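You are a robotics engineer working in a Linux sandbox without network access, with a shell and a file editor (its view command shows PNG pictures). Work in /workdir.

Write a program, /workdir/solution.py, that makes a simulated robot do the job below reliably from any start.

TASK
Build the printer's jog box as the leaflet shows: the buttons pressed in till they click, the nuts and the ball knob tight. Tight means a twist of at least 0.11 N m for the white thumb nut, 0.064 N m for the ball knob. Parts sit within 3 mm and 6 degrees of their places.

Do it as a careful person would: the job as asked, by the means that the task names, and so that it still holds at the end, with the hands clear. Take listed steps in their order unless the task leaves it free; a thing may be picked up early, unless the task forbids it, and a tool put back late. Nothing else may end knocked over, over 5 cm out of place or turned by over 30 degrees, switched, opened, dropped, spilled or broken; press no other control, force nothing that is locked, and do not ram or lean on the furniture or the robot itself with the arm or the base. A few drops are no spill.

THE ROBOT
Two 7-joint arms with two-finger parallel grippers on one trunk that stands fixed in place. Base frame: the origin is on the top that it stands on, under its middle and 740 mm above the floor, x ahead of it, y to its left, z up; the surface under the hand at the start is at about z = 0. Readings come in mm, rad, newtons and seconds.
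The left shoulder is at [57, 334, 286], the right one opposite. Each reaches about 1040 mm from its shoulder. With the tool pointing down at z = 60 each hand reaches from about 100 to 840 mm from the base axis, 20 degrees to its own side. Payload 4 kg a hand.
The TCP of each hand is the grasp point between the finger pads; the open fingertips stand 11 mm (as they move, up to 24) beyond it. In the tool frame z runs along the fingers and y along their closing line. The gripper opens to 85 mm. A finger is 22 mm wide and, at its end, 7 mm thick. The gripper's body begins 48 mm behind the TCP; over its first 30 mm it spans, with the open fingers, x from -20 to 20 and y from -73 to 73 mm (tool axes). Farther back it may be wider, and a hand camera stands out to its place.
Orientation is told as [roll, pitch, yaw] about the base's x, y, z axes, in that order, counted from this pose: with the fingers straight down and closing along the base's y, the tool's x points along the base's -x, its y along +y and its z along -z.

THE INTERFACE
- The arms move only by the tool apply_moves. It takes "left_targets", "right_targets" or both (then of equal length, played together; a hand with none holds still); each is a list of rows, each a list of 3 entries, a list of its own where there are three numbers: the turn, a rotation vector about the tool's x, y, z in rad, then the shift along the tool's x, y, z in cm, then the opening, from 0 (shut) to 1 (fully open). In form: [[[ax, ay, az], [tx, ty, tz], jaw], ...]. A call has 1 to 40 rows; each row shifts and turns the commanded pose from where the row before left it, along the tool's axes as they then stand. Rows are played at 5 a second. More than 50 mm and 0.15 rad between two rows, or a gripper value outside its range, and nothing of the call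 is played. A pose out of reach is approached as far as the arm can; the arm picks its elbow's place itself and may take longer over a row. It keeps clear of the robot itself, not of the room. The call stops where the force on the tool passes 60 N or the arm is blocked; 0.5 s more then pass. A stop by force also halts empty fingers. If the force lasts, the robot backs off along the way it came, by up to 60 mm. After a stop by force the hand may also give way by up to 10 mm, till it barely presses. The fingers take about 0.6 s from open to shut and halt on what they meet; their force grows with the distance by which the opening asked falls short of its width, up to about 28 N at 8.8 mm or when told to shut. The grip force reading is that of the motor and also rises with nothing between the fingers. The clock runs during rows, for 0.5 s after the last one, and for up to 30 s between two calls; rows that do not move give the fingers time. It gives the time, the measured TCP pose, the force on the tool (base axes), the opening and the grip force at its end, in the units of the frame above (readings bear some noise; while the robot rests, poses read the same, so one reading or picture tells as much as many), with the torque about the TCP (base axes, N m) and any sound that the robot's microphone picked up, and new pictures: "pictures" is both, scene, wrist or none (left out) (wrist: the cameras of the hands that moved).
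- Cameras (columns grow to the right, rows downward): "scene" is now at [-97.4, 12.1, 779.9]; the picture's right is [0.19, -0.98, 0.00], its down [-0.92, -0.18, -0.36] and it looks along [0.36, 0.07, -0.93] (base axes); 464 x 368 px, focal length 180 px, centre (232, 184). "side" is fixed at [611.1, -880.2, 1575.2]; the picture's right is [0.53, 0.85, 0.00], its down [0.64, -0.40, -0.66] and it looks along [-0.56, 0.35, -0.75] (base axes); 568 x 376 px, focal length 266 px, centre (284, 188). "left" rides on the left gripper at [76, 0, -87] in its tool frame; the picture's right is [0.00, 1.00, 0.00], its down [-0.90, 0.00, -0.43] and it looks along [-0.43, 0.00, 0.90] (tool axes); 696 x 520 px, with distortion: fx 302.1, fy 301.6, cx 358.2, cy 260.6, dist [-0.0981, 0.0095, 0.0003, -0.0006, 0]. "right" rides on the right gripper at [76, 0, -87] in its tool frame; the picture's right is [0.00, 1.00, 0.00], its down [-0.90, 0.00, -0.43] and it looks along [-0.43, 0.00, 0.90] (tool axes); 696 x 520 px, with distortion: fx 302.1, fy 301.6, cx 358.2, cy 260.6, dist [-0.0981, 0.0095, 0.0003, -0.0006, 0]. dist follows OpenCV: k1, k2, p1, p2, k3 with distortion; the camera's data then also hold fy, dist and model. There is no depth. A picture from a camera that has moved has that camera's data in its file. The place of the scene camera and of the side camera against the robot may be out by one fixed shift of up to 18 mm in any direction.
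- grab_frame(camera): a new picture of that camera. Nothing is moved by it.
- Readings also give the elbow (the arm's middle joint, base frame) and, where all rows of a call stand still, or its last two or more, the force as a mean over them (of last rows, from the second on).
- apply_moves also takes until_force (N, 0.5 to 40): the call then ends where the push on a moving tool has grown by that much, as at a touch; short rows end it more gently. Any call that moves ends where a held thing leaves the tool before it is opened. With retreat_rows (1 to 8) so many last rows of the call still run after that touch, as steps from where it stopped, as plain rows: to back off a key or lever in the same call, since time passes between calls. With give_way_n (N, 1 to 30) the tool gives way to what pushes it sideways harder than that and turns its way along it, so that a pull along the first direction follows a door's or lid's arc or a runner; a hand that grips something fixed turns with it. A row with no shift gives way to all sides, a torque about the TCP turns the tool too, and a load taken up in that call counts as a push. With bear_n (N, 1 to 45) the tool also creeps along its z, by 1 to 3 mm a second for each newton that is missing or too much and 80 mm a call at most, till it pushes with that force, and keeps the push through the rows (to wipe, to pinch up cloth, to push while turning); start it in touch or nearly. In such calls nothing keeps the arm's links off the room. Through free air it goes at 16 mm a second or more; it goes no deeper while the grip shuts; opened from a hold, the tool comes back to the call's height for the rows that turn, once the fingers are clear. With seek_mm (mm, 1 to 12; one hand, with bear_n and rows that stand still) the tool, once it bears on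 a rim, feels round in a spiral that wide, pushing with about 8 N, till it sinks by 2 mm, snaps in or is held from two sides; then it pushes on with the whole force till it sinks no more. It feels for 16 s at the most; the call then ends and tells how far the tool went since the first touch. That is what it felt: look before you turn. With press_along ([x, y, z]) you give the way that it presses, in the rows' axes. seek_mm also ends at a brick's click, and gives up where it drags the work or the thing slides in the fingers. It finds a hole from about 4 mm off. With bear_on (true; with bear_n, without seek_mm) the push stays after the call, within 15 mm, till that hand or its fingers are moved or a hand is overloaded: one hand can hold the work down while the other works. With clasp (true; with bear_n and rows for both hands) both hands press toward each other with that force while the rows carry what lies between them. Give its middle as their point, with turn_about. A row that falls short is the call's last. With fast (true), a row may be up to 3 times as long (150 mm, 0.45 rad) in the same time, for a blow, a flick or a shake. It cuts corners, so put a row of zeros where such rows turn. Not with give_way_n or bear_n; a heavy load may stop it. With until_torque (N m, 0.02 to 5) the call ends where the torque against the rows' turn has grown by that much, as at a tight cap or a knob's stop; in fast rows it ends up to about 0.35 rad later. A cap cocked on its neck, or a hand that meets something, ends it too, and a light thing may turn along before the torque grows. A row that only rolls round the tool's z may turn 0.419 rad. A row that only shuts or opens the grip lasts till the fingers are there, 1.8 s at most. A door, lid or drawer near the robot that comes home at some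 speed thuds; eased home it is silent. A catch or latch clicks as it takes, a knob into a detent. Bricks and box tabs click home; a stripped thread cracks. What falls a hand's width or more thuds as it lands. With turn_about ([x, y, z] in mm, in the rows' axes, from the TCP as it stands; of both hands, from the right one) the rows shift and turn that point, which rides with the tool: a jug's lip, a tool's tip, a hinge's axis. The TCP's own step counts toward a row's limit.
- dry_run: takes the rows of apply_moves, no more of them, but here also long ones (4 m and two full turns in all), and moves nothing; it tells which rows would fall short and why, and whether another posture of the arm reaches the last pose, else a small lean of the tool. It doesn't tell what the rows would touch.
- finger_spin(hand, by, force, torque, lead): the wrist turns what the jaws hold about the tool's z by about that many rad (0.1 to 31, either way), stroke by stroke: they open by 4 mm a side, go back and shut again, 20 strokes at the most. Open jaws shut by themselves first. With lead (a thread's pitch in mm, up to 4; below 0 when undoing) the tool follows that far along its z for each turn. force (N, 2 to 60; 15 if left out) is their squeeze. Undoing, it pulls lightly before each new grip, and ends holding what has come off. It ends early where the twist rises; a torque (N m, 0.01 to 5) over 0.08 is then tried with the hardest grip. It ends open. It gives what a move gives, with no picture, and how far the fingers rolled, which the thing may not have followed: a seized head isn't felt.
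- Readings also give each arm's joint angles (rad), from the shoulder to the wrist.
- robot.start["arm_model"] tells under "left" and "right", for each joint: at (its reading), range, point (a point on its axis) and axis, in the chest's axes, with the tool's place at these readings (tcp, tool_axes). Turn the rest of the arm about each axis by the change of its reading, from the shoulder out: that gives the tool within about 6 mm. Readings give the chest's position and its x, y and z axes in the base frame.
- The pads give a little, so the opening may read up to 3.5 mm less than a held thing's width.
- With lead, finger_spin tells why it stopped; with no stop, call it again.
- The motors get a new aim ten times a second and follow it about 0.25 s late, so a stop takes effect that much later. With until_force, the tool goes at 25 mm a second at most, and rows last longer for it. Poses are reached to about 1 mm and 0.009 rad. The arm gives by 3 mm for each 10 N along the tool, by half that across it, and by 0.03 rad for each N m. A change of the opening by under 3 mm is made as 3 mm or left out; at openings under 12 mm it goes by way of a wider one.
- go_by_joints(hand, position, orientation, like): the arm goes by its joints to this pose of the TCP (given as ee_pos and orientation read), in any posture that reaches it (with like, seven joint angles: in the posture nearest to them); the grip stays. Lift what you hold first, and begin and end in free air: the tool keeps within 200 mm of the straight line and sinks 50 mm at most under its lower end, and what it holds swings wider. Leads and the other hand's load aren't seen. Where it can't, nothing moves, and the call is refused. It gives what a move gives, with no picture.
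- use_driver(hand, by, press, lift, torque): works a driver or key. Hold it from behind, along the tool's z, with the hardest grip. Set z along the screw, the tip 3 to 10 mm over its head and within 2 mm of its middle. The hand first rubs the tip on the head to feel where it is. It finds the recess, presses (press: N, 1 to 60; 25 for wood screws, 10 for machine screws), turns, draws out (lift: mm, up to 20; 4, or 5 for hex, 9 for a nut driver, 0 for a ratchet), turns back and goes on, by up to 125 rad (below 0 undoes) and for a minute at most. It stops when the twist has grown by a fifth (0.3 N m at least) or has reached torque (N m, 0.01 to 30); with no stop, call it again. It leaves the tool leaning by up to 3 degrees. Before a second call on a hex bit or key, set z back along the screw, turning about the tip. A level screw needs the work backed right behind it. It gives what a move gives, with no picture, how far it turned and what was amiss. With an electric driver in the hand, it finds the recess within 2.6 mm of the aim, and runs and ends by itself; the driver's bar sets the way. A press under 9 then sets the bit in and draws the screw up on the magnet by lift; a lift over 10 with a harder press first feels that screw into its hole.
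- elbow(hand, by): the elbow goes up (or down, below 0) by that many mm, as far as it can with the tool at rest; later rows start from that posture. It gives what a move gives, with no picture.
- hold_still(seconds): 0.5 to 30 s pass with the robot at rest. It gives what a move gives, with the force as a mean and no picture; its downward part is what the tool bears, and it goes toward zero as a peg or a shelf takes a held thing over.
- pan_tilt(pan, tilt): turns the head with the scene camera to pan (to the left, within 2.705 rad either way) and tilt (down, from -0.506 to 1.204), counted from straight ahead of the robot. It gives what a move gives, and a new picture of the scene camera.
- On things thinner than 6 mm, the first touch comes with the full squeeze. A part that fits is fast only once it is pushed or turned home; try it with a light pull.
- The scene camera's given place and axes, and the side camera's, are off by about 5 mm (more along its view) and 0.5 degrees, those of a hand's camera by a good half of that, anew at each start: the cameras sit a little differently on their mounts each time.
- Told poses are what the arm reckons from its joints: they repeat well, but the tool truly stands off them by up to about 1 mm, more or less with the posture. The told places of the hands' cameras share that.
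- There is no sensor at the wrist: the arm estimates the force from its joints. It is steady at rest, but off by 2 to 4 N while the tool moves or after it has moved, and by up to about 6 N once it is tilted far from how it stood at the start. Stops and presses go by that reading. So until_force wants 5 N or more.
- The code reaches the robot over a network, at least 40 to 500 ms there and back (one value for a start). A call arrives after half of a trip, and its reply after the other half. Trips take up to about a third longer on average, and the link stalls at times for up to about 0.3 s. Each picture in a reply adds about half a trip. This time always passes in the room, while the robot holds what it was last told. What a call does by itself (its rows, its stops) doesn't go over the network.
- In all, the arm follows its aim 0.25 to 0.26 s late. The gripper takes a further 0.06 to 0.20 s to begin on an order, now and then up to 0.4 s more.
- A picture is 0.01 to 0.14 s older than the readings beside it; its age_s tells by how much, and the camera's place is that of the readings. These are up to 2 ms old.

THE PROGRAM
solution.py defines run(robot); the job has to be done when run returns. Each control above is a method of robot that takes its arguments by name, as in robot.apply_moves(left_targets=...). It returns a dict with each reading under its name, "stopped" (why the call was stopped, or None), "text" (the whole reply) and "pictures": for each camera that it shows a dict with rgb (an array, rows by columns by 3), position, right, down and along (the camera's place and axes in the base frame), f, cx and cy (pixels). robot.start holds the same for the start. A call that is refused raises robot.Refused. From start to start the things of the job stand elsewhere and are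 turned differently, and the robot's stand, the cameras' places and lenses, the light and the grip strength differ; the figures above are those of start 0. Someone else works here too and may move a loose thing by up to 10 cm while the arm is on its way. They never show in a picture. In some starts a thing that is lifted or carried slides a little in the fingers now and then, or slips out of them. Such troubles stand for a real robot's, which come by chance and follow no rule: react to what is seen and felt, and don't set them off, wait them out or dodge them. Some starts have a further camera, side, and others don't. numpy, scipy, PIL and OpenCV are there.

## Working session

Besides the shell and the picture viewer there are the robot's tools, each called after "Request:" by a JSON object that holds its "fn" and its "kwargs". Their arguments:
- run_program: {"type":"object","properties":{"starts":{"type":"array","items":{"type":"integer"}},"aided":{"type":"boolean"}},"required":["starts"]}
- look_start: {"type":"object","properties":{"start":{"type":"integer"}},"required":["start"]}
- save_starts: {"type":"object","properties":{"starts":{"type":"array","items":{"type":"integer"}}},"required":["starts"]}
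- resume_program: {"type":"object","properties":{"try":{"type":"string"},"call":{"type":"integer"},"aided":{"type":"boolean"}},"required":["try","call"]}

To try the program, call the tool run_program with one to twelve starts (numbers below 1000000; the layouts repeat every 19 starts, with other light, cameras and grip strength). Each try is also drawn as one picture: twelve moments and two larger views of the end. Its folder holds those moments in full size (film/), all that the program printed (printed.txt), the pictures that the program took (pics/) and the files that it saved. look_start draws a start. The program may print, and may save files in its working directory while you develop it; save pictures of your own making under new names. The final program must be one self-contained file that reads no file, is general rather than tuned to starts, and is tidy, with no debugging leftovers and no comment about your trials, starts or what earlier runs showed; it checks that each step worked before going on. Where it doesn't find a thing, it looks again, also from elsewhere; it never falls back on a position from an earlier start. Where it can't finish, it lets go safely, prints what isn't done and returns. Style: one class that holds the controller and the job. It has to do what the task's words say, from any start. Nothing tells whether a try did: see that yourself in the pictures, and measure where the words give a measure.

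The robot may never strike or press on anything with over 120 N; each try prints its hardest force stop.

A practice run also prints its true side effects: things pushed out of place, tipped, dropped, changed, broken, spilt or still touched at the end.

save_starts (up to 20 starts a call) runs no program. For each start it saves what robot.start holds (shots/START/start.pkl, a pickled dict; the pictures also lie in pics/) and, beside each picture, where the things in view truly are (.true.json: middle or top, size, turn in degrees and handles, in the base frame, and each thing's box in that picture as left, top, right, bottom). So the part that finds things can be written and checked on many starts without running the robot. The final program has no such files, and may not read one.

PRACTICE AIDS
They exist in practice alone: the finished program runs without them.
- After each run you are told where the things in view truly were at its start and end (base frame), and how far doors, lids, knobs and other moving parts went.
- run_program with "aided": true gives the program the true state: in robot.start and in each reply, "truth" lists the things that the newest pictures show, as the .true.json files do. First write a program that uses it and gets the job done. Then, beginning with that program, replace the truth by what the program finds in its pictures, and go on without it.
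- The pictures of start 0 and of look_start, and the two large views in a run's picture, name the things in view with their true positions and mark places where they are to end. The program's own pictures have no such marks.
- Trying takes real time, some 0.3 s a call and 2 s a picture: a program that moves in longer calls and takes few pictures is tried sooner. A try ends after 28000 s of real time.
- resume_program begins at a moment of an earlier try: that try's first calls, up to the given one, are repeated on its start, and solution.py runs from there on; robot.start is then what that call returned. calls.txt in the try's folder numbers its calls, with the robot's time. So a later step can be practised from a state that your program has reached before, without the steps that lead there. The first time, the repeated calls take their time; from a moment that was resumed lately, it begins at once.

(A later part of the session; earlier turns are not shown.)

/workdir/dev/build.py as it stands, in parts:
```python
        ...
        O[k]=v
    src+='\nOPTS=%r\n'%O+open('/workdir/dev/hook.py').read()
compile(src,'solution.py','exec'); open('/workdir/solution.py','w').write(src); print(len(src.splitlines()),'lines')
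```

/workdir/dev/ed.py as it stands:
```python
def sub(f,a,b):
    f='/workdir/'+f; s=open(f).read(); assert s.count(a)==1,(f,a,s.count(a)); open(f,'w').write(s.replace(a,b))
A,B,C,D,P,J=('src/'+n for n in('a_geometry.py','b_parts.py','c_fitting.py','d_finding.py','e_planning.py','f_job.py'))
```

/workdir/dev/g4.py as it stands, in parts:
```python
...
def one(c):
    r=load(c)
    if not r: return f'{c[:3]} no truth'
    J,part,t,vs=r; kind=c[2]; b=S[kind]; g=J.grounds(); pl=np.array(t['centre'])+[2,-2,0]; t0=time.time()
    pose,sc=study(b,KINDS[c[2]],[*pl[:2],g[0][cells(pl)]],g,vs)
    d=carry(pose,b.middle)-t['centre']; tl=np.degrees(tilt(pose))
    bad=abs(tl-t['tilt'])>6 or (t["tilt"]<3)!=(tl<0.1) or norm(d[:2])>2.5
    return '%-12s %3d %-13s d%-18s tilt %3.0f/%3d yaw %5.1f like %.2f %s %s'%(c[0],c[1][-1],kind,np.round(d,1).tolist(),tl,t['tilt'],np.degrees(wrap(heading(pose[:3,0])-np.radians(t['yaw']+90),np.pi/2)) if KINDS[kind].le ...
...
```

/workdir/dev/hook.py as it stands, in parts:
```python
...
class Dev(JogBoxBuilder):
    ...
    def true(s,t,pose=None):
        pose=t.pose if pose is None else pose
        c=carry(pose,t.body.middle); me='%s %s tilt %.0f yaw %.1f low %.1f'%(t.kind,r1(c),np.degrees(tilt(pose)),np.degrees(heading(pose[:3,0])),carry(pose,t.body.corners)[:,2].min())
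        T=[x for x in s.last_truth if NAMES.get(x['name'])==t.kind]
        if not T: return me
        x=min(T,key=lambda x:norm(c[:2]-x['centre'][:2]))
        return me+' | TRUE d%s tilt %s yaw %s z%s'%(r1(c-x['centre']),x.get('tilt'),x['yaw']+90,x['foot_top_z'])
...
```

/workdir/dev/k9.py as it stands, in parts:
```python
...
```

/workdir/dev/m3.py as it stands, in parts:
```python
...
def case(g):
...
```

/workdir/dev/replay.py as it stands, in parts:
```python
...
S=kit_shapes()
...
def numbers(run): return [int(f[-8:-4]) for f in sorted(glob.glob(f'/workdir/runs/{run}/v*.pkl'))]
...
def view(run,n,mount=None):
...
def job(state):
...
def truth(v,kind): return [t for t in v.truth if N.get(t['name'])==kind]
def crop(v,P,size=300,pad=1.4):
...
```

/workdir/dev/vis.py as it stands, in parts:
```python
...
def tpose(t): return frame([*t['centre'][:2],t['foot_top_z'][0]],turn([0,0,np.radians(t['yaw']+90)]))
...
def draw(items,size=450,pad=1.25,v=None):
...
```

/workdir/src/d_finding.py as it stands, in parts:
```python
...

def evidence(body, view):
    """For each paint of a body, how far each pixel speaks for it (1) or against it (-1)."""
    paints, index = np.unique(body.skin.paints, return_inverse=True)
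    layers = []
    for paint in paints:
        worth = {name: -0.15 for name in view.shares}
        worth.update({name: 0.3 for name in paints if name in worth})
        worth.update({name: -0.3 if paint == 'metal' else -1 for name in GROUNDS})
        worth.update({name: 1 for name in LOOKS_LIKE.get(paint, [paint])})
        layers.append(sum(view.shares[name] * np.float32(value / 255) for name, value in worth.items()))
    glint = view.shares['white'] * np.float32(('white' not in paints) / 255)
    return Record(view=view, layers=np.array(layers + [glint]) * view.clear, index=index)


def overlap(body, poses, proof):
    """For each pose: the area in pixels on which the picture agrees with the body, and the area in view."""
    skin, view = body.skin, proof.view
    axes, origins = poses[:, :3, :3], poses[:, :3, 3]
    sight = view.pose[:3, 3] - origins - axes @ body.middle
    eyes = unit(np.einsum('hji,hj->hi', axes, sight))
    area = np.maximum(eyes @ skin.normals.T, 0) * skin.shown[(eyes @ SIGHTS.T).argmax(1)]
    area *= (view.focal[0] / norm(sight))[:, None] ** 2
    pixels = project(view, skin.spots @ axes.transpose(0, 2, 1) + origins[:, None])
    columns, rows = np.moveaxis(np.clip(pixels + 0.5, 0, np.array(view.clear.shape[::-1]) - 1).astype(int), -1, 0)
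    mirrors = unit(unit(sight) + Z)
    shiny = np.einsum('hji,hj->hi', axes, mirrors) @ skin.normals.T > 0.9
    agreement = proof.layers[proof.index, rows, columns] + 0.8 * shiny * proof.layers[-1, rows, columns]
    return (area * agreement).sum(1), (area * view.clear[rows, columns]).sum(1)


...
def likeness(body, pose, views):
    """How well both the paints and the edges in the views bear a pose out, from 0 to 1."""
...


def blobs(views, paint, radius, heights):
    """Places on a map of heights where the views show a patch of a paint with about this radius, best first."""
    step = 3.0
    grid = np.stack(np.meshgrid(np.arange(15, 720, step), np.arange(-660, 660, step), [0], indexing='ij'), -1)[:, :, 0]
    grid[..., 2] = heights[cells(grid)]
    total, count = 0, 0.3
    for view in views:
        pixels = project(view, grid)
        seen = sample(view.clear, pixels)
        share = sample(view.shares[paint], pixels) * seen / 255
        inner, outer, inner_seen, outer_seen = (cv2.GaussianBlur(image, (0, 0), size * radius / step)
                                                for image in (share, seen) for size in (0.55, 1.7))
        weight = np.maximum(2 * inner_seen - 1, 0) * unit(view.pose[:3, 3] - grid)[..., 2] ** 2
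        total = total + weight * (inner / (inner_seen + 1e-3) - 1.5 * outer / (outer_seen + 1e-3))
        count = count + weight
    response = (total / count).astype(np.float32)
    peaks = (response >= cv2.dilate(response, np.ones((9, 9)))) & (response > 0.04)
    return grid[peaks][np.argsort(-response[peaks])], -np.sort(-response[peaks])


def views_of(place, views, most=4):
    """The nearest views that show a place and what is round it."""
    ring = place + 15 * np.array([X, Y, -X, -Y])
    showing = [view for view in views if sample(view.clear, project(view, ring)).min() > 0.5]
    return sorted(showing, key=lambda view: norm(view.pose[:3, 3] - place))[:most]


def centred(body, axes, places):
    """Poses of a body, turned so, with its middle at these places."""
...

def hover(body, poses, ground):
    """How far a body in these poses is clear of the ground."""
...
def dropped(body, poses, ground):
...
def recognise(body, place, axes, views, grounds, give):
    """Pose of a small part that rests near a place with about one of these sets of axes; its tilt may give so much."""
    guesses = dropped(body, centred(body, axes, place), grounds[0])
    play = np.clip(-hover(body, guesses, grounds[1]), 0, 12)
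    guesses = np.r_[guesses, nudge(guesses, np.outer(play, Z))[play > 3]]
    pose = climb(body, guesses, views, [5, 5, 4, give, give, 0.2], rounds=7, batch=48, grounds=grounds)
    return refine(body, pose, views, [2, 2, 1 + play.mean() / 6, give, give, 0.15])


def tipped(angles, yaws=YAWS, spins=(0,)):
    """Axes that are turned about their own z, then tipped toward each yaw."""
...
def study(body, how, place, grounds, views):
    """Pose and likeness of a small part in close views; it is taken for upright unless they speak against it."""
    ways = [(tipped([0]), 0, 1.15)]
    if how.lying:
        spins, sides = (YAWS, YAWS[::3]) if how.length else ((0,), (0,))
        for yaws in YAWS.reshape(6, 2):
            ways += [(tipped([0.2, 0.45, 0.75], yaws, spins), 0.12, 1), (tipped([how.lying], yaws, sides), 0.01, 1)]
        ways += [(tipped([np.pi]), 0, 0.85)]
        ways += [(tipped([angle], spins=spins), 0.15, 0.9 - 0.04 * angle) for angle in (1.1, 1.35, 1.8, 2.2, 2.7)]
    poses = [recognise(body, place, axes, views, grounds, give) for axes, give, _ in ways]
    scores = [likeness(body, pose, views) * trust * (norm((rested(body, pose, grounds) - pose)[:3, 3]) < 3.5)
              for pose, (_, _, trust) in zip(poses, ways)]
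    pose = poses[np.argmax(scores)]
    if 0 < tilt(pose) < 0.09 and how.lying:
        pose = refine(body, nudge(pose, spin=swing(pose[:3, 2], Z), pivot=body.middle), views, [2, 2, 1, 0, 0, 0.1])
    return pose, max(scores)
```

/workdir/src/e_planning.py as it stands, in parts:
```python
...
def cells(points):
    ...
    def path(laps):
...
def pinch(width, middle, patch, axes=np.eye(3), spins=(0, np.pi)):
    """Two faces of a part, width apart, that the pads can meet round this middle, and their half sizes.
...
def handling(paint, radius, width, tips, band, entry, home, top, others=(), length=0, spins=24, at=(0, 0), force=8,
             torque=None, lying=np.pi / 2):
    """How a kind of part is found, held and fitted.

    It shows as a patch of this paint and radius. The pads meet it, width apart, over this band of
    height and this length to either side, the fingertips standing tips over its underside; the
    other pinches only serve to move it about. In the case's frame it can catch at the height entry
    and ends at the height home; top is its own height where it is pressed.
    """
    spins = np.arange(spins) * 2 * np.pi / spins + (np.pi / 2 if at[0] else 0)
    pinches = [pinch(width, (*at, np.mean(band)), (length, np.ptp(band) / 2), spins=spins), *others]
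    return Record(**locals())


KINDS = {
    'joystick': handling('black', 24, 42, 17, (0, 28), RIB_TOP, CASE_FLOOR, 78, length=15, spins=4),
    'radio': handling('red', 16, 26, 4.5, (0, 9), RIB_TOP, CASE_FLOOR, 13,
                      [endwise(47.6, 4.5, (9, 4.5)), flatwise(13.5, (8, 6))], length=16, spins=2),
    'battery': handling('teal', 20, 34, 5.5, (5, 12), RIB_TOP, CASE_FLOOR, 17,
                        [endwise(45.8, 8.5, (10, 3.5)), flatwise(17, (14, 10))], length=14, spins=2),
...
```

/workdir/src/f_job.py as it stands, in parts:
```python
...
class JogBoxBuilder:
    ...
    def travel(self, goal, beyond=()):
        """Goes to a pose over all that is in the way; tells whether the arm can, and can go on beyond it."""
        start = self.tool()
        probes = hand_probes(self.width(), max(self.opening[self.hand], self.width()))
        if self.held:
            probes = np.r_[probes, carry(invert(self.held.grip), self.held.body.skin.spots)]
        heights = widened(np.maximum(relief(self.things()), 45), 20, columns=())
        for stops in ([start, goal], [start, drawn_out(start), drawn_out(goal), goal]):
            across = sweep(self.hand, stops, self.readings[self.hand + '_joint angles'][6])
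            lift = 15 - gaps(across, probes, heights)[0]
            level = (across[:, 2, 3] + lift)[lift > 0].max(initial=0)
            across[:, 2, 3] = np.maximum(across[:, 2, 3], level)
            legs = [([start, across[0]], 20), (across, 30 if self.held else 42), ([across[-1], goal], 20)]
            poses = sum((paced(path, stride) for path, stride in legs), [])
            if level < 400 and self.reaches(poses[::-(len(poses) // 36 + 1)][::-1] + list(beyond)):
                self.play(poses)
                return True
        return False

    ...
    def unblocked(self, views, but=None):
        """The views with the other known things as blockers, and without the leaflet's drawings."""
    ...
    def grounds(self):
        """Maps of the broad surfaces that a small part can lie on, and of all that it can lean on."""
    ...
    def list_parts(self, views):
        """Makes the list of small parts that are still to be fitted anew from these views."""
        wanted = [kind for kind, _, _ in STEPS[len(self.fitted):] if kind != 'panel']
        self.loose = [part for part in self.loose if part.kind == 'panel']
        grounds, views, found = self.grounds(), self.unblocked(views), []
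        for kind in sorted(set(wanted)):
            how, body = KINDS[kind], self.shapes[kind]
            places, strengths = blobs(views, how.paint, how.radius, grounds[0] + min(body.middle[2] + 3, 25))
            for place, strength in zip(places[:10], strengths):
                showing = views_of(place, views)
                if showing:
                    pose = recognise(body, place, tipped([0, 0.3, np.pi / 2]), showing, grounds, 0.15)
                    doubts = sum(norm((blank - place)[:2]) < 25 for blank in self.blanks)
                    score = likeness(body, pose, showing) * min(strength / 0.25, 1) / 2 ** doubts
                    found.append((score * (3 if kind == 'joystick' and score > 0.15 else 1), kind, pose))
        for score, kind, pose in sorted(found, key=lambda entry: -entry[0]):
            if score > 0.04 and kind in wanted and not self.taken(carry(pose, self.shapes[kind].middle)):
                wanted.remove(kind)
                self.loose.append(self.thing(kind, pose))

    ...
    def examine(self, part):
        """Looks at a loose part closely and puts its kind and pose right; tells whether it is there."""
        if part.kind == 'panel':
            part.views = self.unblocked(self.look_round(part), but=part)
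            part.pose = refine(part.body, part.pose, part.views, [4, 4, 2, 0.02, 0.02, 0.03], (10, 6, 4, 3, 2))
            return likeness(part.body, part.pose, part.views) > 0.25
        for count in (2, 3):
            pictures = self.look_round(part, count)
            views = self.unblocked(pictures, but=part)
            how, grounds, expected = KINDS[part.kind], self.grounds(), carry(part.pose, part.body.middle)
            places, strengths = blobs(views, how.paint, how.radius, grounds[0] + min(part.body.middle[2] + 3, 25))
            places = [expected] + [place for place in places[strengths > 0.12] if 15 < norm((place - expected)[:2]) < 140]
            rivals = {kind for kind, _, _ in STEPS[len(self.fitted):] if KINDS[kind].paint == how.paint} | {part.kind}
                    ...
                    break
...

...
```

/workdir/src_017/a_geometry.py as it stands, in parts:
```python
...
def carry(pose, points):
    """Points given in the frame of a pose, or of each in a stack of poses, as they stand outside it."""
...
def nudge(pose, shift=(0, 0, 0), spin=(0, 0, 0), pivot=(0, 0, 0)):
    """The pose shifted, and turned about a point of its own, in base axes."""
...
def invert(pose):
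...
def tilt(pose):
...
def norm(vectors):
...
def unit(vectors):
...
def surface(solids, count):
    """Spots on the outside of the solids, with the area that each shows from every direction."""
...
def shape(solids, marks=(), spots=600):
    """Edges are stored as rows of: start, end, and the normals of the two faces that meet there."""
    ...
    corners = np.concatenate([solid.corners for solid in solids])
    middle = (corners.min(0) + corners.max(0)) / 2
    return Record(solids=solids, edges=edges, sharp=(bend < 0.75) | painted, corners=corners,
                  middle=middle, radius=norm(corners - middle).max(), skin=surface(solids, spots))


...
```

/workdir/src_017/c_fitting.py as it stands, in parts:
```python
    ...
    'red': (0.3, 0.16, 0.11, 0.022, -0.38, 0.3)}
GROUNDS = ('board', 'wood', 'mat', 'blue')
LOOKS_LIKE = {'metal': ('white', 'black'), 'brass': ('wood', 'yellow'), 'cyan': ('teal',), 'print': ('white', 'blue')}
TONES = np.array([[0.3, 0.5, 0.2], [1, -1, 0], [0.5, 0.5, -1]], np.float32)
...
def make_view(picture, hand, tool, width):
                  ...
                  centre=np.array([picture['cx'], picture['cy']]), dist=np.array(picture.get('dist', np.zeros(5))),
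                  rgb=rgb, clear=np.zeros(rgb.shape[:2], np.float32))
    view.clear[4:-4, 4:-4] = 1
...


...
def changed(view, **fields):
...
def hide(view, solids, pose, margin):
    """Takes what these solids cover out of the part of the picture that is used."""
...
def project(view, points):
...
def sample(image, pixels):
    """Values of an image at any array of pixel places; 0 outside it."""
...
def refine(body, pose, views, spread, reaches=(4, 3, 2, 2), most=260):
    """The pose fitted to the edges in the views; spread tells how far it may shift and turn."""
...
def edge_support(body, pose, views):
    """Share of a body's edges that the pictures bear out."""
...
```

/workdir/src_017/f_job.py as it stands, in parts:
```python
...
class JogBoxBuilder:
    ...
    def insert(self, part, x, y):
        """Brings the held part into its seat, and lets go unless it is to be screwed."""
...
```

View /tmp/a.png

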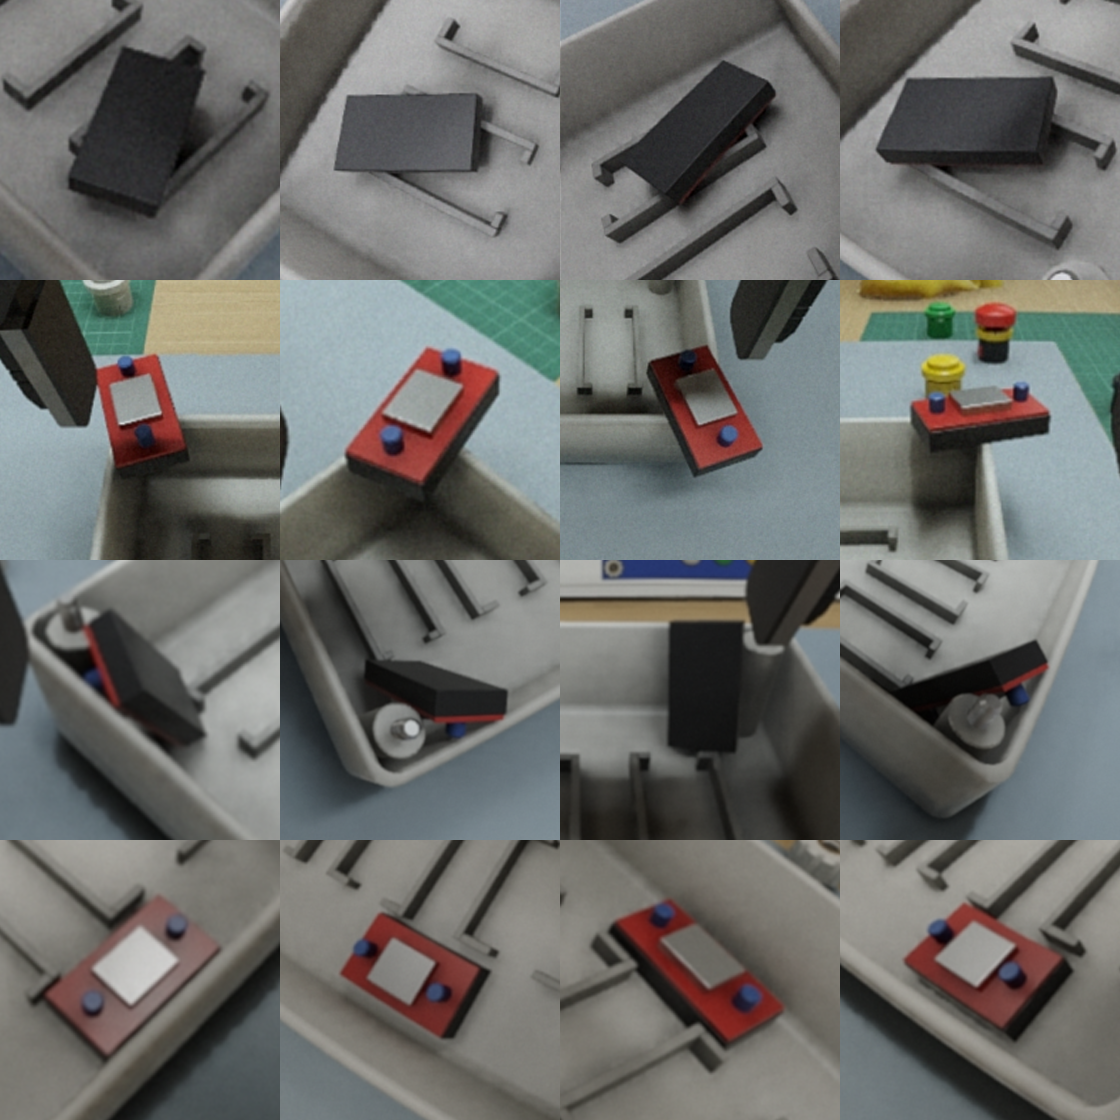

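```bash
cd /workdir/dev; cat > k10.py <<'E'
"""dropped-part cases: list of (run, n, kind) from the examine after each drop or slip"""
from k9 import *
import re
def drop_cases():
    out=[]
    for run in sorted(os.path.basename(p) for p in glob.glob('/workdir/runs/01[3789]_*')+glob.glob('/workdir/runs/02*')):
        kind=None
        for l in open(f'/workdir/runs/{run}/log.txt'):
            m=re.match(r'\s*(\d+) .*(DROPPED|SETBACK.*slipped)',l)
            if m: n0=int(m[1]); kind=1
            m=re.match(r'\s*(\d+) .* examined (\w+) ([a-z ]+) \[',l)
            if m and kind: out.append((run,n0,int(m[1]),m[3],m[2])); kind=None
    return out
def setup(c):
    run,n0,n1,kind,_=c; vs=[view(run,m) for m in numbers(run) if n0<m<=n1]; J=job(vs[0].state)
    part=[p for p in J.loose if p.kind==kind][0]; T=[t for v in vs for t in truth(v,kind)]
    return J,part,vs,T[0] if T else None
if __name__=='__main__':
  for c in drop_cases():
    J,part,vs,t=setup(c)
    if not t: print(c,'no truth'); continue
    G=J.grounds(); V=J.unblocked(vs[:2],but=part); how=KINDS[part.kind]; tc=np.array(t['centre'])
    pose,sc=study(part.body,how,tc+[2,-2,0],G,V)
    pl,st=blobs(V,how.paint,how.radius,G[0]+min(part.body.middle[2]+3,25)); d=norm((pl-tc)[:,:2]); i=d.argmin() if len(d) else None
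    print(c[0][4:],c[2],c[3],c[4],'rel',(tc-J.case.pose[:3,3]).round(),'tilt',t['tilt'],'| study d',(carry(pose,part.body.middle)-tc).round(),'tilt %.0f sc %.2f'%(np.degrees(tilt(pose)),sc),'| blob',i,i is not None and (d[i].round(),st[i].round(2)),flush=True)
E
time python k10.py 2>&1 | sed 's/np.float[0-9]*//g'
```

```text
start37 111 radio False rel [-21. -58.  19.] tilt 0 | study d [-3. -4.  6.] tilt 91 sc 0.14 | blob 0 ((15.0), (0.23))
start39 154 battery True rel [  67. -176.    9.] tilt 0 | study d [ 0. -1. -1.] tilt 0 sc 0.52 | blob 1 ((15.0), (0.26))
start39 177 battery True rel [  0. -15.  18.] tilt 19 | study d [ 0. -0.  2.] tilt 0 sc 0.26 | blob 1 ((11.0), (0.21))
start56 111 radio False rel [-35. -58.  18.] tilt 74 | study d [1. 0. 1.] tilt 75 sc 0.33 | blob 0 ((13.0), (0.16))
start0 130 radio False rel [-62. -98.  53.] tilt 0 | study d [ 15.  -1. -24.] tilt 89 sc 0.19 | blob 0 ((18.0), (0.14))
start39 114 radio True rel [18. -4. 17.] tilt 15 | study d [ 0. -2. -0.] tilt 12 sc 0.28 | blob 0 ((11.0), (0.23))
start39 151 radio True rel [ 16. -48.  19.] tilt 0 | study d [-0. -1.  0.] tilt 0 sc 0.57 | blob 0 ((15.0), (0.24))
start39 168 radio True rel [-23. -54.  19.] tilt 0 | study d [ 0. -1.  0.] tilt 0 sc 0.56 | blob 0 ((16.0), (0.23))
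start39 253 battery True rel [22. 19. 19.] tilt 18 | study d [ 1. -1.  1.] tilt 18 sc 0.27 | blob 1 ((11.0), (0.23))
start39 294 battery True rel [-16.  -3.  21.] tilt 0 | study d [ 0. -1. -1.] tilt 0 sc 0.50 | blob 0 ((13.0), (0.26))
start39 341 joystick True rel [-48. 276.  39.] tilt 0 | study d [ 0. -0. -0.] tilt 0 sc 0.39 | blob 0 ((8.0), (0.22))
start39 394 joystick True rel [ 13. -81.  38.] tilt 76 | study d [ 2. -3. -0.] tilt 90 sc 0.21 | blob 0 ((34.0), (0.27))
start39 442 joystick True rel [ 27. -54.  37.] tilt 74 | study d [-0. -1.  1.] tilt 74 sc 0.36 | blob 0 ((26.0), (0.35))
start39 496 joystick True rel [-31.  56.  49.] tilt 13 | study d [-1. -1.  0.] tilt 13 sc 0.39 | blob 0 ((2.0), (0.29))
start39 524 joystick True rel [  55. -170.   21.] tilt 90 | study d [-0. -2. -1.] tilt 89 sc 0.37 | blob 0 ((20.0), (0.2))
start42 109 radio False rel [-14. -62.  15.] tilt 180 | study d [ 1. -3.  1.] tilt 180 sc 0.22 | blob None False
start5 113 radio False rel [ 45. -76.  30.] tilt 112 | study d [ 6. -5. -2.] tilt 121 sc 0.14 | blob 0 ((122.0), (0.27))
start56 114 radio False rel [ 42. -38.  11.] tilt 0 | study d [ 5. -0.  5.] tilt 94 sc 0.12 | blob 0 ((16.0), (0.2))
start56 1668 battery True rel [-14.  19.  21.] tilt 180 | study d [ 0. -1. -1.] tilt 0 sc 0.46 | blob 0 ((12.0), (0.27))
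start56 1689 battery True rel [ 0. -5. 17.] tilt 165 | study d [ 1. -0.  4.] tilt 13 sc 0.30 | blob 1 ((13.0), (0.23))
start56 1768 joystick True rel [  44. -192.   39.] tilt 0 | study d [-0. -1.  0.] tilt 0 sc 0.43 | blob 0 ((9.0), (0.26))
start56 1794 collar False rel [ 141. -333.    6.] tilt 0 | study d [ 2. -2.  0.] tilt 0 sc 0.00 | blob 3 ((92.0), (0.22))
start8 98 radio True rel [34. 64. 13.] tilt 167 | study d [ 4.  7. 14.] tilt 136 sc 0.18 | blob None False
start8 227 radio False rel [43. 28. 11.] tilt 0 | study d [ 3. -5. 27.] tilt 6 sc 0.11 | blob 0 ((17.0), (0.15))
real	1m31.485s
user	1m38.343s
sys	0m1.757s
```

```bash
cd /workdir/dev; cat > /tmp/t.py <<'E'
import sys; sys.path.insert(0,'/workdir/dev')
from k10 import *
rows=[]
for c in drop_cases():
    if (c[0][9:],c[2]) not in (('37',111),('56',114),('8',227),('0',130)): continue
    J,part,vs,t=setup(c); G=J.grounds(); V=J.unblocked(vs[:2],but=part); how=KINDS[part.kind]; tc=np.array(t['centre']); b=part.body
    pose,sc=study(b,how,tc+[2,-2,0],G,V); tp=refine(b,tpose(t),V,[1,1,1,0,0,.03])
    up=recognise(b,tc+[2,-2,0],tipped([0]),V,G,0)
    f=lambda p:([np.concatenate(overlap(b,p[None],evidence(b,v))).round().tolist() for v in V],round(edge_support(b,p,V),2),[round(hover(b,p,g)) for g in G])
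    print(c[0],'true',f(tp),'\n  found',f(pose),'\n  up',f(up),(up-tp)[:3,3].round())
    rows.append(np.hstack([draw([(b,p,v)],220,1.8) for v in V for p in(tp,pose)]+[crop(changed(v,rgb=np.dstack([v.shares['red'],v.shares['white'],v.shares['black']])),carry(tp,b.corners),220,1.8) for v in V[:1]]))
Image.fromarray(np.vstack(rows)).save('/tmp/a.png')
E
rm -f /tmp/a.png; python /tmp/t.py 2>&1 | sed 's/np.float[0-9]*//g'
```

```text
013_start37 true ([[1645.0, 2965.0], [1465.0, 2017.0]], (0.71), [8, 0]) 
  found ([[432.0, 1050.0], [577.0, 1114.0]], (0.31), [8, 0]) 
  up ([[1915.0, 2887.0], [1358.0, 2171.0]], (0.15), [8, 0]) [ 0. -3. -0.]
018_start0 true ([[3992.0, 5158.0], [1819.0, 2783.0]], (0.7), [42, 0]) 
  found ([[1563.0, 2229.0], [1912.0, 2400.0]], (0.25), [2, -40]) 
  up ([[3618.0, 5512.0], [1562.0, 2493.0]], (0.24), [15, -27]) [ 14.   6. -27.]
018_start56 true ([[4483.0, 6471.0], [1752.0, 2510.0]], (0.73), [0, -8]) 
  found ([[1276.0, 2446.0], [1224.0, 2623.0]], (0.29), [-1, -1]) 
  up ([[5427.0, 8070.0], [1882.0, 2860.0]], (0.14), [19, -23]) [-5.  0. 19.]
018_start8 true ([[2880.0, 5214.0], [3371.0, 4420.0]], (0.62), [1, 1]) 
  found ([[4171.0, 7190.0], [3671.0, 5345.0]], (0.18), [25, -17]) 
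  up ([[4600.0, 7169.0], [3225.0, 5372.0]], (0.11), [31, -11]) [-5. -6. 30.]
```

View /tmp/a.png

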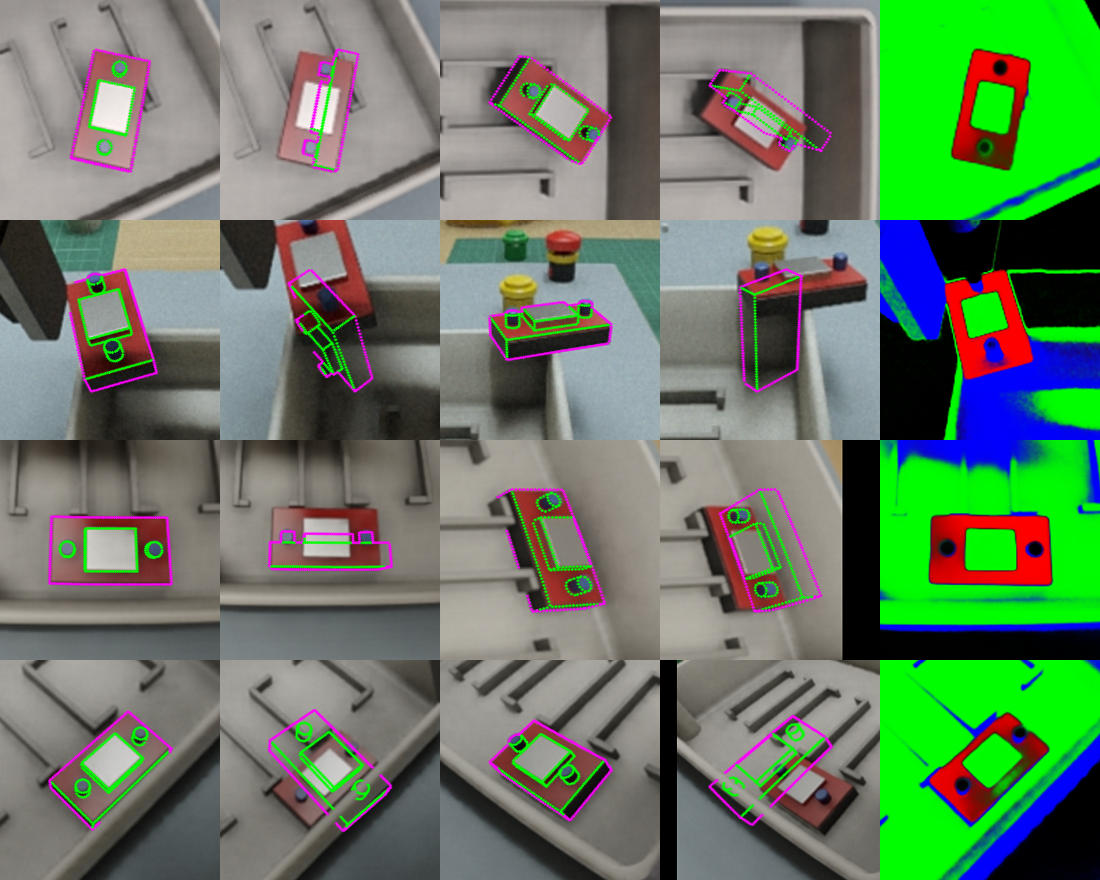

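```bash
cd /workdir/dev; python - <<'E'
from ed import *
s=open('/workdir/'+D).read()
a=s.index('def evidence('); b=s.index('def overlap(')
s=s[:a]+'''def evidence(body, view):
    """For each paint of a body, how far each pixel speaks for it (1) or against it (-1).

    White may be a glint on the body, unless the case is behind it.
    """
    paints, index = np.unique(body.skin.paints, return_inverse=True)
    shares = {**view.shares, 'white': view.shares['white'] * ~view.on_case, 'case': view.shares['white'] * view.on_case}
    layers = []
    for paint in paints:
        worth = {name: -0.15 for name in shares}
        worth.update({name: 0.3 for name in paints if name in worth})
        worth.update({name: -0.3 if paint == 'metal' else -1 for name in GROUNDS})
        worth.update({name: 1 for name in LOOKS_LIKE.get(paint, [paint])})
        layers.append(sum(shares[name] * np.float32(value / 255) for name, value in worth.items()))
    glint = shares['white'] * np.float32(('white' not in paints) / 255)
    return Record(view=view, layers=np.array(layers + [glint]) * view.clear, index=index)


'''+s[b:]
a=s.index('def blobs('); b=s.index('def views_of(')
s=s[:a]+'''def patchiness(views, paint, radius, grid):
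    """For each place of a grid, how well the views show a patch of a paint with this radius, in steps of the grid."""
    total, count = 0, 0.3
    for view in views:
        pixels = project(view, grid)
        seen = sample(view.clear, pixels)
        share = sample(view.shares[paint], pixels) * seen / 255
        inner, outer, inner_seen, outer_seen = (cv2.GaussianBlur(image, (0, 0), size * radius)
                                                for image in (share, seen) for size in (0.55, 1.7))
        weight = np.maximum(2 * inner_seen - 1, 0) * unit(view.pose[:3, 3] - grid)[..., 2] ** 2
        total = total + weight * (inner / (inner_seen + 1e-3) - 1.5 * outer / (outer_seen + 1e-3))
        count = count + weight
    return total / count


def blobs(views, body, how, grounds):
    """Places over the grounds where the views show a patch like a part, best first, and how strong each is."""
    step, level = 3.0, min(body.middle[2] + 3, 25)
    grid = np.stack(np.meshgrid(np.arange(15, 720, step), np.arange(-660, 660, step), [0], indexing='ij'), -1)[:, :, 0]
    floor, tops = grounds[0][cells(grid)], cv2.dilate(grounds[1], np.ones((11, 11)))[cells(grid)]
    grids = [grid + (level + floor + np.clip(tops - floor, 0, 45) * share)[..., None] * Z for share in (0, 0.4, 1)]
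    responses = np.array([np.max([worth * patchiness(views, paint, how.radius / step, grid) for paint, worth in how.paints], 0)
                          for grid in grids], np.float32)
    response, places = responses.max(0), np.choose(responses.argmax(0)[..., None], grids)
    peaks = (response >= cv2.dilate(response, np.ones((9, 9)))) & (response > 0.04)
    return places[peaks][np.argsort(-response[peaks])], -np.sort(-response[peaks])


'''+s[b:]
open('/workdir/'+D,'w').write(s)
sub(D,'''    guesses = dropped(body, centred(body, axes, place), grounds[0])
    play = np.clip(-hover(body, guesses, grounds[1]), 0, 12)
    guesses = np.r_[guesses, nudge(guesses, np.outer(play, Z))[play > 3]]
''','''    low = dropped(body, centred(body, axes, place), grounds[0])
    play = -hover(body, low, grounds[1])
    guesses = np.concatenate([low] + [nudge(low, np.outer(np.minimum(play, most), Z))[play > least]
                                      for least, most in ((3, 8), (14, 50))])
''')
sub(D,"[2, 2, 1 + play.mean() / 6, give, give, 0.15])","[2, 2, min(1 + play.mean() / 6, 3), give, give, 0.15], (5, 4, 3, 2, 2))")
sub(C,"GROUNDS = ('board', 'wood', 'mat', 'blue')\nLOOKS_LIKE = {'metal': ('white', 'black'), 'brass': ('wood', 'yellow'), 'cyan': ('teal',), 'print': ('white', 'blue')}",
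"GROUNDS = ('board', 'wood', 'mat', 'blue', 'case')\nLOOKS_LIKE = {'white': ('white', 'case'), 'metal': ('white', 'case', 'black'), 'brass': ('wood', 'yellow'),\n              'cyan': ('teal',), 'print': ('white', 'case', 'blue')}")
sub(C,"rgb=rgb, clear=np.zeros(rgb.shape[:2], np.float32))","rgb=rgb, clear=np.zeros(rgb.shape[:2], np.float32), on_case=np.False_)")
sub(J,'''            if self.held:
                hide(view, self.held.body.solids, view.tool @ invert(self.held.grip), 4)
''','''            if self.held:
                hide(view, self.held.body.solids, view.tool @ invert(self.held.grip), 4)
            if self.case:
                beside = changed(view, clear=np.ones_like(view.clear))
                hide(beside, self.case.body.solids, self.case.pose, 0)
                view.on_case = beside.clear == 0
''')
sub(P,"    pinches = [pinch(width, (*at","    paints = [(paint, 1)] + [('black', 0.7)] * (paint == 'red')\n    pinches = [pinch(width, (*at")
sub(J,"blobs(views, how.paint, how.radius, grounds[0] + min(body.middle[2] + 3, 25))","blobs(views, body, how, grounds)")
sub(J,"blobs(views, how.paint, how.radius, grounds[0] + min(part.body.middle[2] + 3, 25))","blobs(views, part.body, how, grounds)")
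sub(J,"places[strengths > 0.12] if 15 < norm","places[strengths > 0.1] if 8 < norm")
E
cat > k11.py <<'E'
"""offline examine() on the drop cases"""
from k10 import *
from multiprocessing import Pool
def one(c):
    J,part,vs,t=setup(c); t0=time.time()
    if not t: return ''
    q=list(vs); used=[]
    def lr(p,count=2):
        r=q[:count] or vs[:count]; del q[:count]; used.append(len(r)); return r
    J.look_round=lr; part.pose=dropped(part.body,part.pose,J.grounds()[0]); e=carry(part.pose,part.body.middle); tc=np.array(t['centre'])
    ok=J.examine(part); tl=np.degrees(tilt(part.pose)); d=carry(part.pose,part.body.middle)-tc
    tt=min(t['tilt'],180-t['tilt']) if c[3]=='battery' else t['tilt']; tl2=min(tl,180-tl) if c[3]=='battery' else tl
    return '%-3s %4d %-8s %s off %3.0f rel %-16s d %-14s tilt %3.0f/%3d like %.2f %s %.0fs %s'%(c[0][9:],c[2],part.kind,'T' if ok else 'F',norm((e-tc)[:2]),(tc-J.case.pose[:3,3]).round().astype(int),d.round().astype(int),tl,t['tilt'],likeness(part.body,part.pose,part.views) if ok else 0,used,time.time()-t0,'<<<' if not ok or norm(d)>4 or abs(tt-tl2)>7 else '')
if __name__=='__main__':
    cs=[c for c in drop_cases() if c[3]!='collar' and (not sys.argv[1:] or '%s:%d'%(c[0][9:],c[2]) in sys.argv or c[3] in sys.argv)]
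    for l in Pool(2).imap(one,cs): print(l,flush=True)
E
time python k11.py
```

```text
37   111 radio    T off  56 rel [-21 -58  19]    d [0 0 0]        tilt   0/  0 like 0.40 [2, 3] 26s 
39   154 battery  T off   1 rel [  67 -176    9] d [ 0 -1 -1]     tilt   0/  0 like 0.44 [2] 4s 
39   177 battery  T off   7 rel [  0 -15  18]    d [ 0 -1  0]     tilt  18/ 19 like 0.28 [2] 12s 
56   111 radio    T off   7 rel [-35 -58  18]    d [1 0 1]        tilt  75/ 74 like 0.37 [2] 8s 
0    130 radio    T off  43 rel [-62 -98  53]    d [1 0 1]        tilt   0/  0 like 0.49 [2, 3] 44s 
39   114 radio    T off  12 rel [18 -4 17]       d [ 0 -1  1]     tilt  15/ 15 like 0.38 [2] 8s 
39   151 radio    T off   6 rel [ 16 -48  19]    d [ 0 -1  0]     tilt   0/  0 like 0.42 [2] 9s 
39   168 radio    T off   0 rel [-23 -54  19]    d [ 0 -1  0]     tilt   0/  0 like 0.42 [2] 8s 
39   253 battery  T off   6 rel [22 19 19]       d [ 0 -2  0]     tilt  19/ 18 like 0.30 [2] 12s 
39   294 battery  T off   4 rel [-16  -3  21]    d [ 0 -1 -1]     tilt   0/  0 like 0.37 [2] 4s 
39   341 joystick T off   1 rel [-48 276  39]    d [0 0 0]        tilt   0/  0 like 0.37 [2] 10s 
39   394 collar   T off  21 rel [ 13 -81  38]    d [30 21 -5]     tilt  90/ 76 like 0.18 [2, 3] 77s <<<
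39   442 joystick T off   5 rel [ 27 -54  37]    d [-1  0 -1]     tilt  76/ 74 like 0.40 [2] 11s 
39   496 joystick T off  10 rel [-31  56  49]    d [-1 -1  0]     tilt  13/ 13 like 0.32 [2] 11s 
39   524 joystick T off  13 rel [  55 -170   21] d [ 0 -1  0]     tilt  89/ 90 like 0.46 [2, 3] 22s 
42   109 radio    F off  29 rel [-14 -62  15]    d [ 0  0 -1]     tilt 180/180 like 0.00 [2, 3] 36s <<<
5    113 radio    T off  45 rel [ 45 -76  30]    d [ 0 -2  0]     tilt 112/112 like 0.49 [2, 3] 28s 
56   114 radio    T off  80 rel [ 42 -38  11]    d [ 0 -1  1]     tilt   0/  0 like 0.36 [2, 3] 29s 
56  1668 battery  T off  71 rel [-14  19  21]    d [0 0 0]        tilt   0/180 like 0.35 [2, 3] 18s 
56  1689 battery  T off   8 rel [ 0 -5 17]       d [ 0  0 -1]     tilt  15/165 like 0.38 [2] 5s 
56  1768 joystick T off   5 rel [  44 -192   39] d [ 0 -1  0]     tilt   0/  0 like 0.37 [2] 10s 
8     98 radio    T off  11 rel [34 64 13]       d [2 6 0]        tilt 180/167 like 0.39 [2] 8s <<<
8    227 radio    T off  17 rel [43 28 11]       d [ 0 -1  1]     tilt   0/  0 like 0.27 [2] 27s 
real	3m53.853s
user	7m11.398s
sys	0m3.138s
```

```bash
cd /workdir/dev; python - <<'E'
from ed import *
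sub(A,'''    middle = (corners.min(0) + corners.max(0)) / 2
    return Record(solids=solids, edges=edges, sharp=(bend < 0.75) | painted, corners=corners,
                  middle=middle, radius=norm(corners - middle).max(), skin=surface(solids, spots))''',
'''    skin = surface(solids, spots)
    middle = skin.spots.mean(0)
    return Record(solids=solids, edges=edges, sharp=(bend < 0.75) | painted, corners=corners,
                  middle=middle, radius=norm(corners - middle).max(), skin=skin)''')
sub(D,"ways += [(tipped([np.pi]), 0, 0.85)]","ways += [(tipped([np.pi]), 0.1 * bool(how.length), 0.9)]")
sub(D,"0.15, 0.9 - 0.04 * angle)","0.15, 0.9)")
sub('dev/hook.py',"c=carry(pose,t.body.middle); me=","c=carry(pose,(t.body.corners.min(0)+t.body.corners.max(0))/2); me=")
open('/workdir/dev/vis.py','a').write("\ndef box(body): return (body.corners.min(0)+body.corners.max(0))/2\n")
sub('dev/k11.py',"d=carry(part.pose,part.body.middle)-tc","d=carry(part.pose,box(part.body))-tc")
sub('dev/g4.py',"d=carry(pose,b.middle)-t['centre']","d=carry(pose,box(b))-t['centre']")
sub('dev/k11.py',"    J.look_round=lr;","""    if '-v' in sys.argv:
        import vis; s0=vis.study
        def st(b,h,pl,g,v):
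            r=s0(b,h,pl,g,v); print('   ',h.paint,h.width,np.round(pl),'->',(carry(r[0],box(b))-t['centre']).round(),round(np.degrees(tilt(r[0]))),round(r[1],2),'edge %.2f'%edge_support(b,r[0],v)); return r
        vis.study=st
    J.look_round=lr;""")
E
python - <<'E'
import sys; sys.path.insert(0,'/workdir/dev')
from replay import *
print({k:b.middle.round(1).tolist() for k,b in S.items()})
E
time python k11.py 39:394 42:109 8:98 -v
```

```text
{'board': [0.8, 3.1, 4.2], 'leaflet': [124.0, 0.3, 99.5], 'clutter': [318.8, 14.9, 63.4], 'case': [0.3, 1.0, 13.9], 'panel': [2.5, -0.4, 3.3], 'joystick': [-0.1, -0.1, 21.0], 'battery': [-0.2, 0.0, 8.4], 'radio': [-0.0, -0.1, 6.3], 'nut': [-0.1, 0.0, 7.6], 'ball': [-0.0, 0.0, 14.6], 'collar': [0.0, 0.1, 4.9], 'stop button': [-0.0, -0.0, 21.8], 'white button': [0.1, -0.1, 14.5], 'green button': [0.1, -0.1, 14.5], 'yellow button': [0.1, -0.1, 14.5], 'black button': [0.1, -0.1, 14.5]}
    red 26 [297. -63.  22.] -> [-8. -1.  4.] 91 0.08 edge 0.28
    red 30.8 [297. -63.  22.] -> [-4. -2.  4.] 83 0.05 edge 0.24
    red 26 [339. -60.  24.] -> [ 1. -0. -1.] 180 0.39 edge 0.72
    red 30.8 [339. -60.  24.] -> [ 4. -1.  3.] 83 0.09 edge 0.27
    red 26 [327. -62.  23.] -> [ 1. -0. -1.] 179 0.17 edge 0.67
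    red 30.8 [327. -62.  23.] -> [3. 1. 1.] 82 0.0 edge 0.22
    red 26 [367.  72.  20.] -> [ 50. 131.   1.] 168 0.35 edge 0.44
    red 26 [367.  72.  20.] -> [2. 5. 3.] 168 0.35 edge 0.44
    red 30.8 [367.  72.  20.] -> [ 50. 135.  10.] 108 0.1 edge 0.19
    red 30.8 [367.  72.  20.] -> [ 2.  9. 12.] 108 0.1 edge 0.19
39   394 collar   T off  23 rel [ 13 -81  38]    d [ 24  19 -18]  tilt  89/ 76 like 0.18 [2, 3] 62s <<<
42   109 radio    F off  29 rel [-14 -62  15]    d [ 1  0 -1]     tilt 180/180 like 0.00 [2, 3] 27s <<<
8     98 radio    T off  11 rel [34 64 13]       d [2 5 3]        tilt 168/167 like 0.39 [2] 8s <<<
real	1m5.769s
user	1m42.288s
sys	0m1.445s
```

```bash
cd /workdir/dev; sed -i "s/'edge %.2f'%edge_support(b,r\[0\],v))/'edge %.2f'%edge_support(b,r[0],v),flush=True)/" k11.py; python k11.py 39:394 -v | grep " 42 "; cat > /tmp/t.py <<'E'
import sys; sys.path.insert(0,'/workdir/dev')
from k10 import *
rows=[]
for c in drop_cases():
    if (c[0][9:],c[2]) not in (('39',394),('8',98)): continue
    J,part,vs,t=setup(c); G=J.grounds(); V=J.unblocked(vs[:2],but=part); how=KINDS[part.kind]; tc=np.array(t['centre']); b=part.body
    pose,sc=study(b,how,tc,G,V); print(sc,np.degrees(tilt(pose)),t)
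    rows.append(np.hstack([im for v in V for im in (crop(v,carry(pose,b.corners),280,1.5),draw([(b,pose,v)],280,1.5))]))
Image.fromarray(np.vstack(rows)).save('/tmp/a.png')
E
rm -f /tmp/a.png; python /tmp/t.py 2>&1 | cut -c1-200
```

```text
    black 42 [371.  33.  37.] -> [-1. -1. -5.] 90 0.15 edge 0.26
    black 42 [384.  33.  36.] -> [2. 7. 6.] 60 0.14 edge 0.24
    black 42 [381.  35.  26.] -> [ 4. -1. -8.] 90 0.17 edge 0.30
    black 42 [276.   6.  34.] -> [-78.  -8.   5.] 0 0.0 edge 0.05
    black 42 [411. 141.  61.] -> [ 51. 143.   6.] 0 0.0 edge 0.09
0.11962688625096528 89.33216919834413 {'name': 'joystick unit', 'centre': [353.0, 18.0, 46.0], 'size': [42.0, 42.0, 78.0], 'yaw': -62.0, 'tilt': 76, 'foot_top_z': [14.0, 78.0]}
0.34685461468226275 173.3733158305983 {'name': 'radio module', 'centre': [374.0, 64.0, 21.0], 'size': [26.0, 48.0, 14.0], 'yaw': 167.0, 'tilt': 167, 'foot_top_z': [10.0, 31.0]}
```

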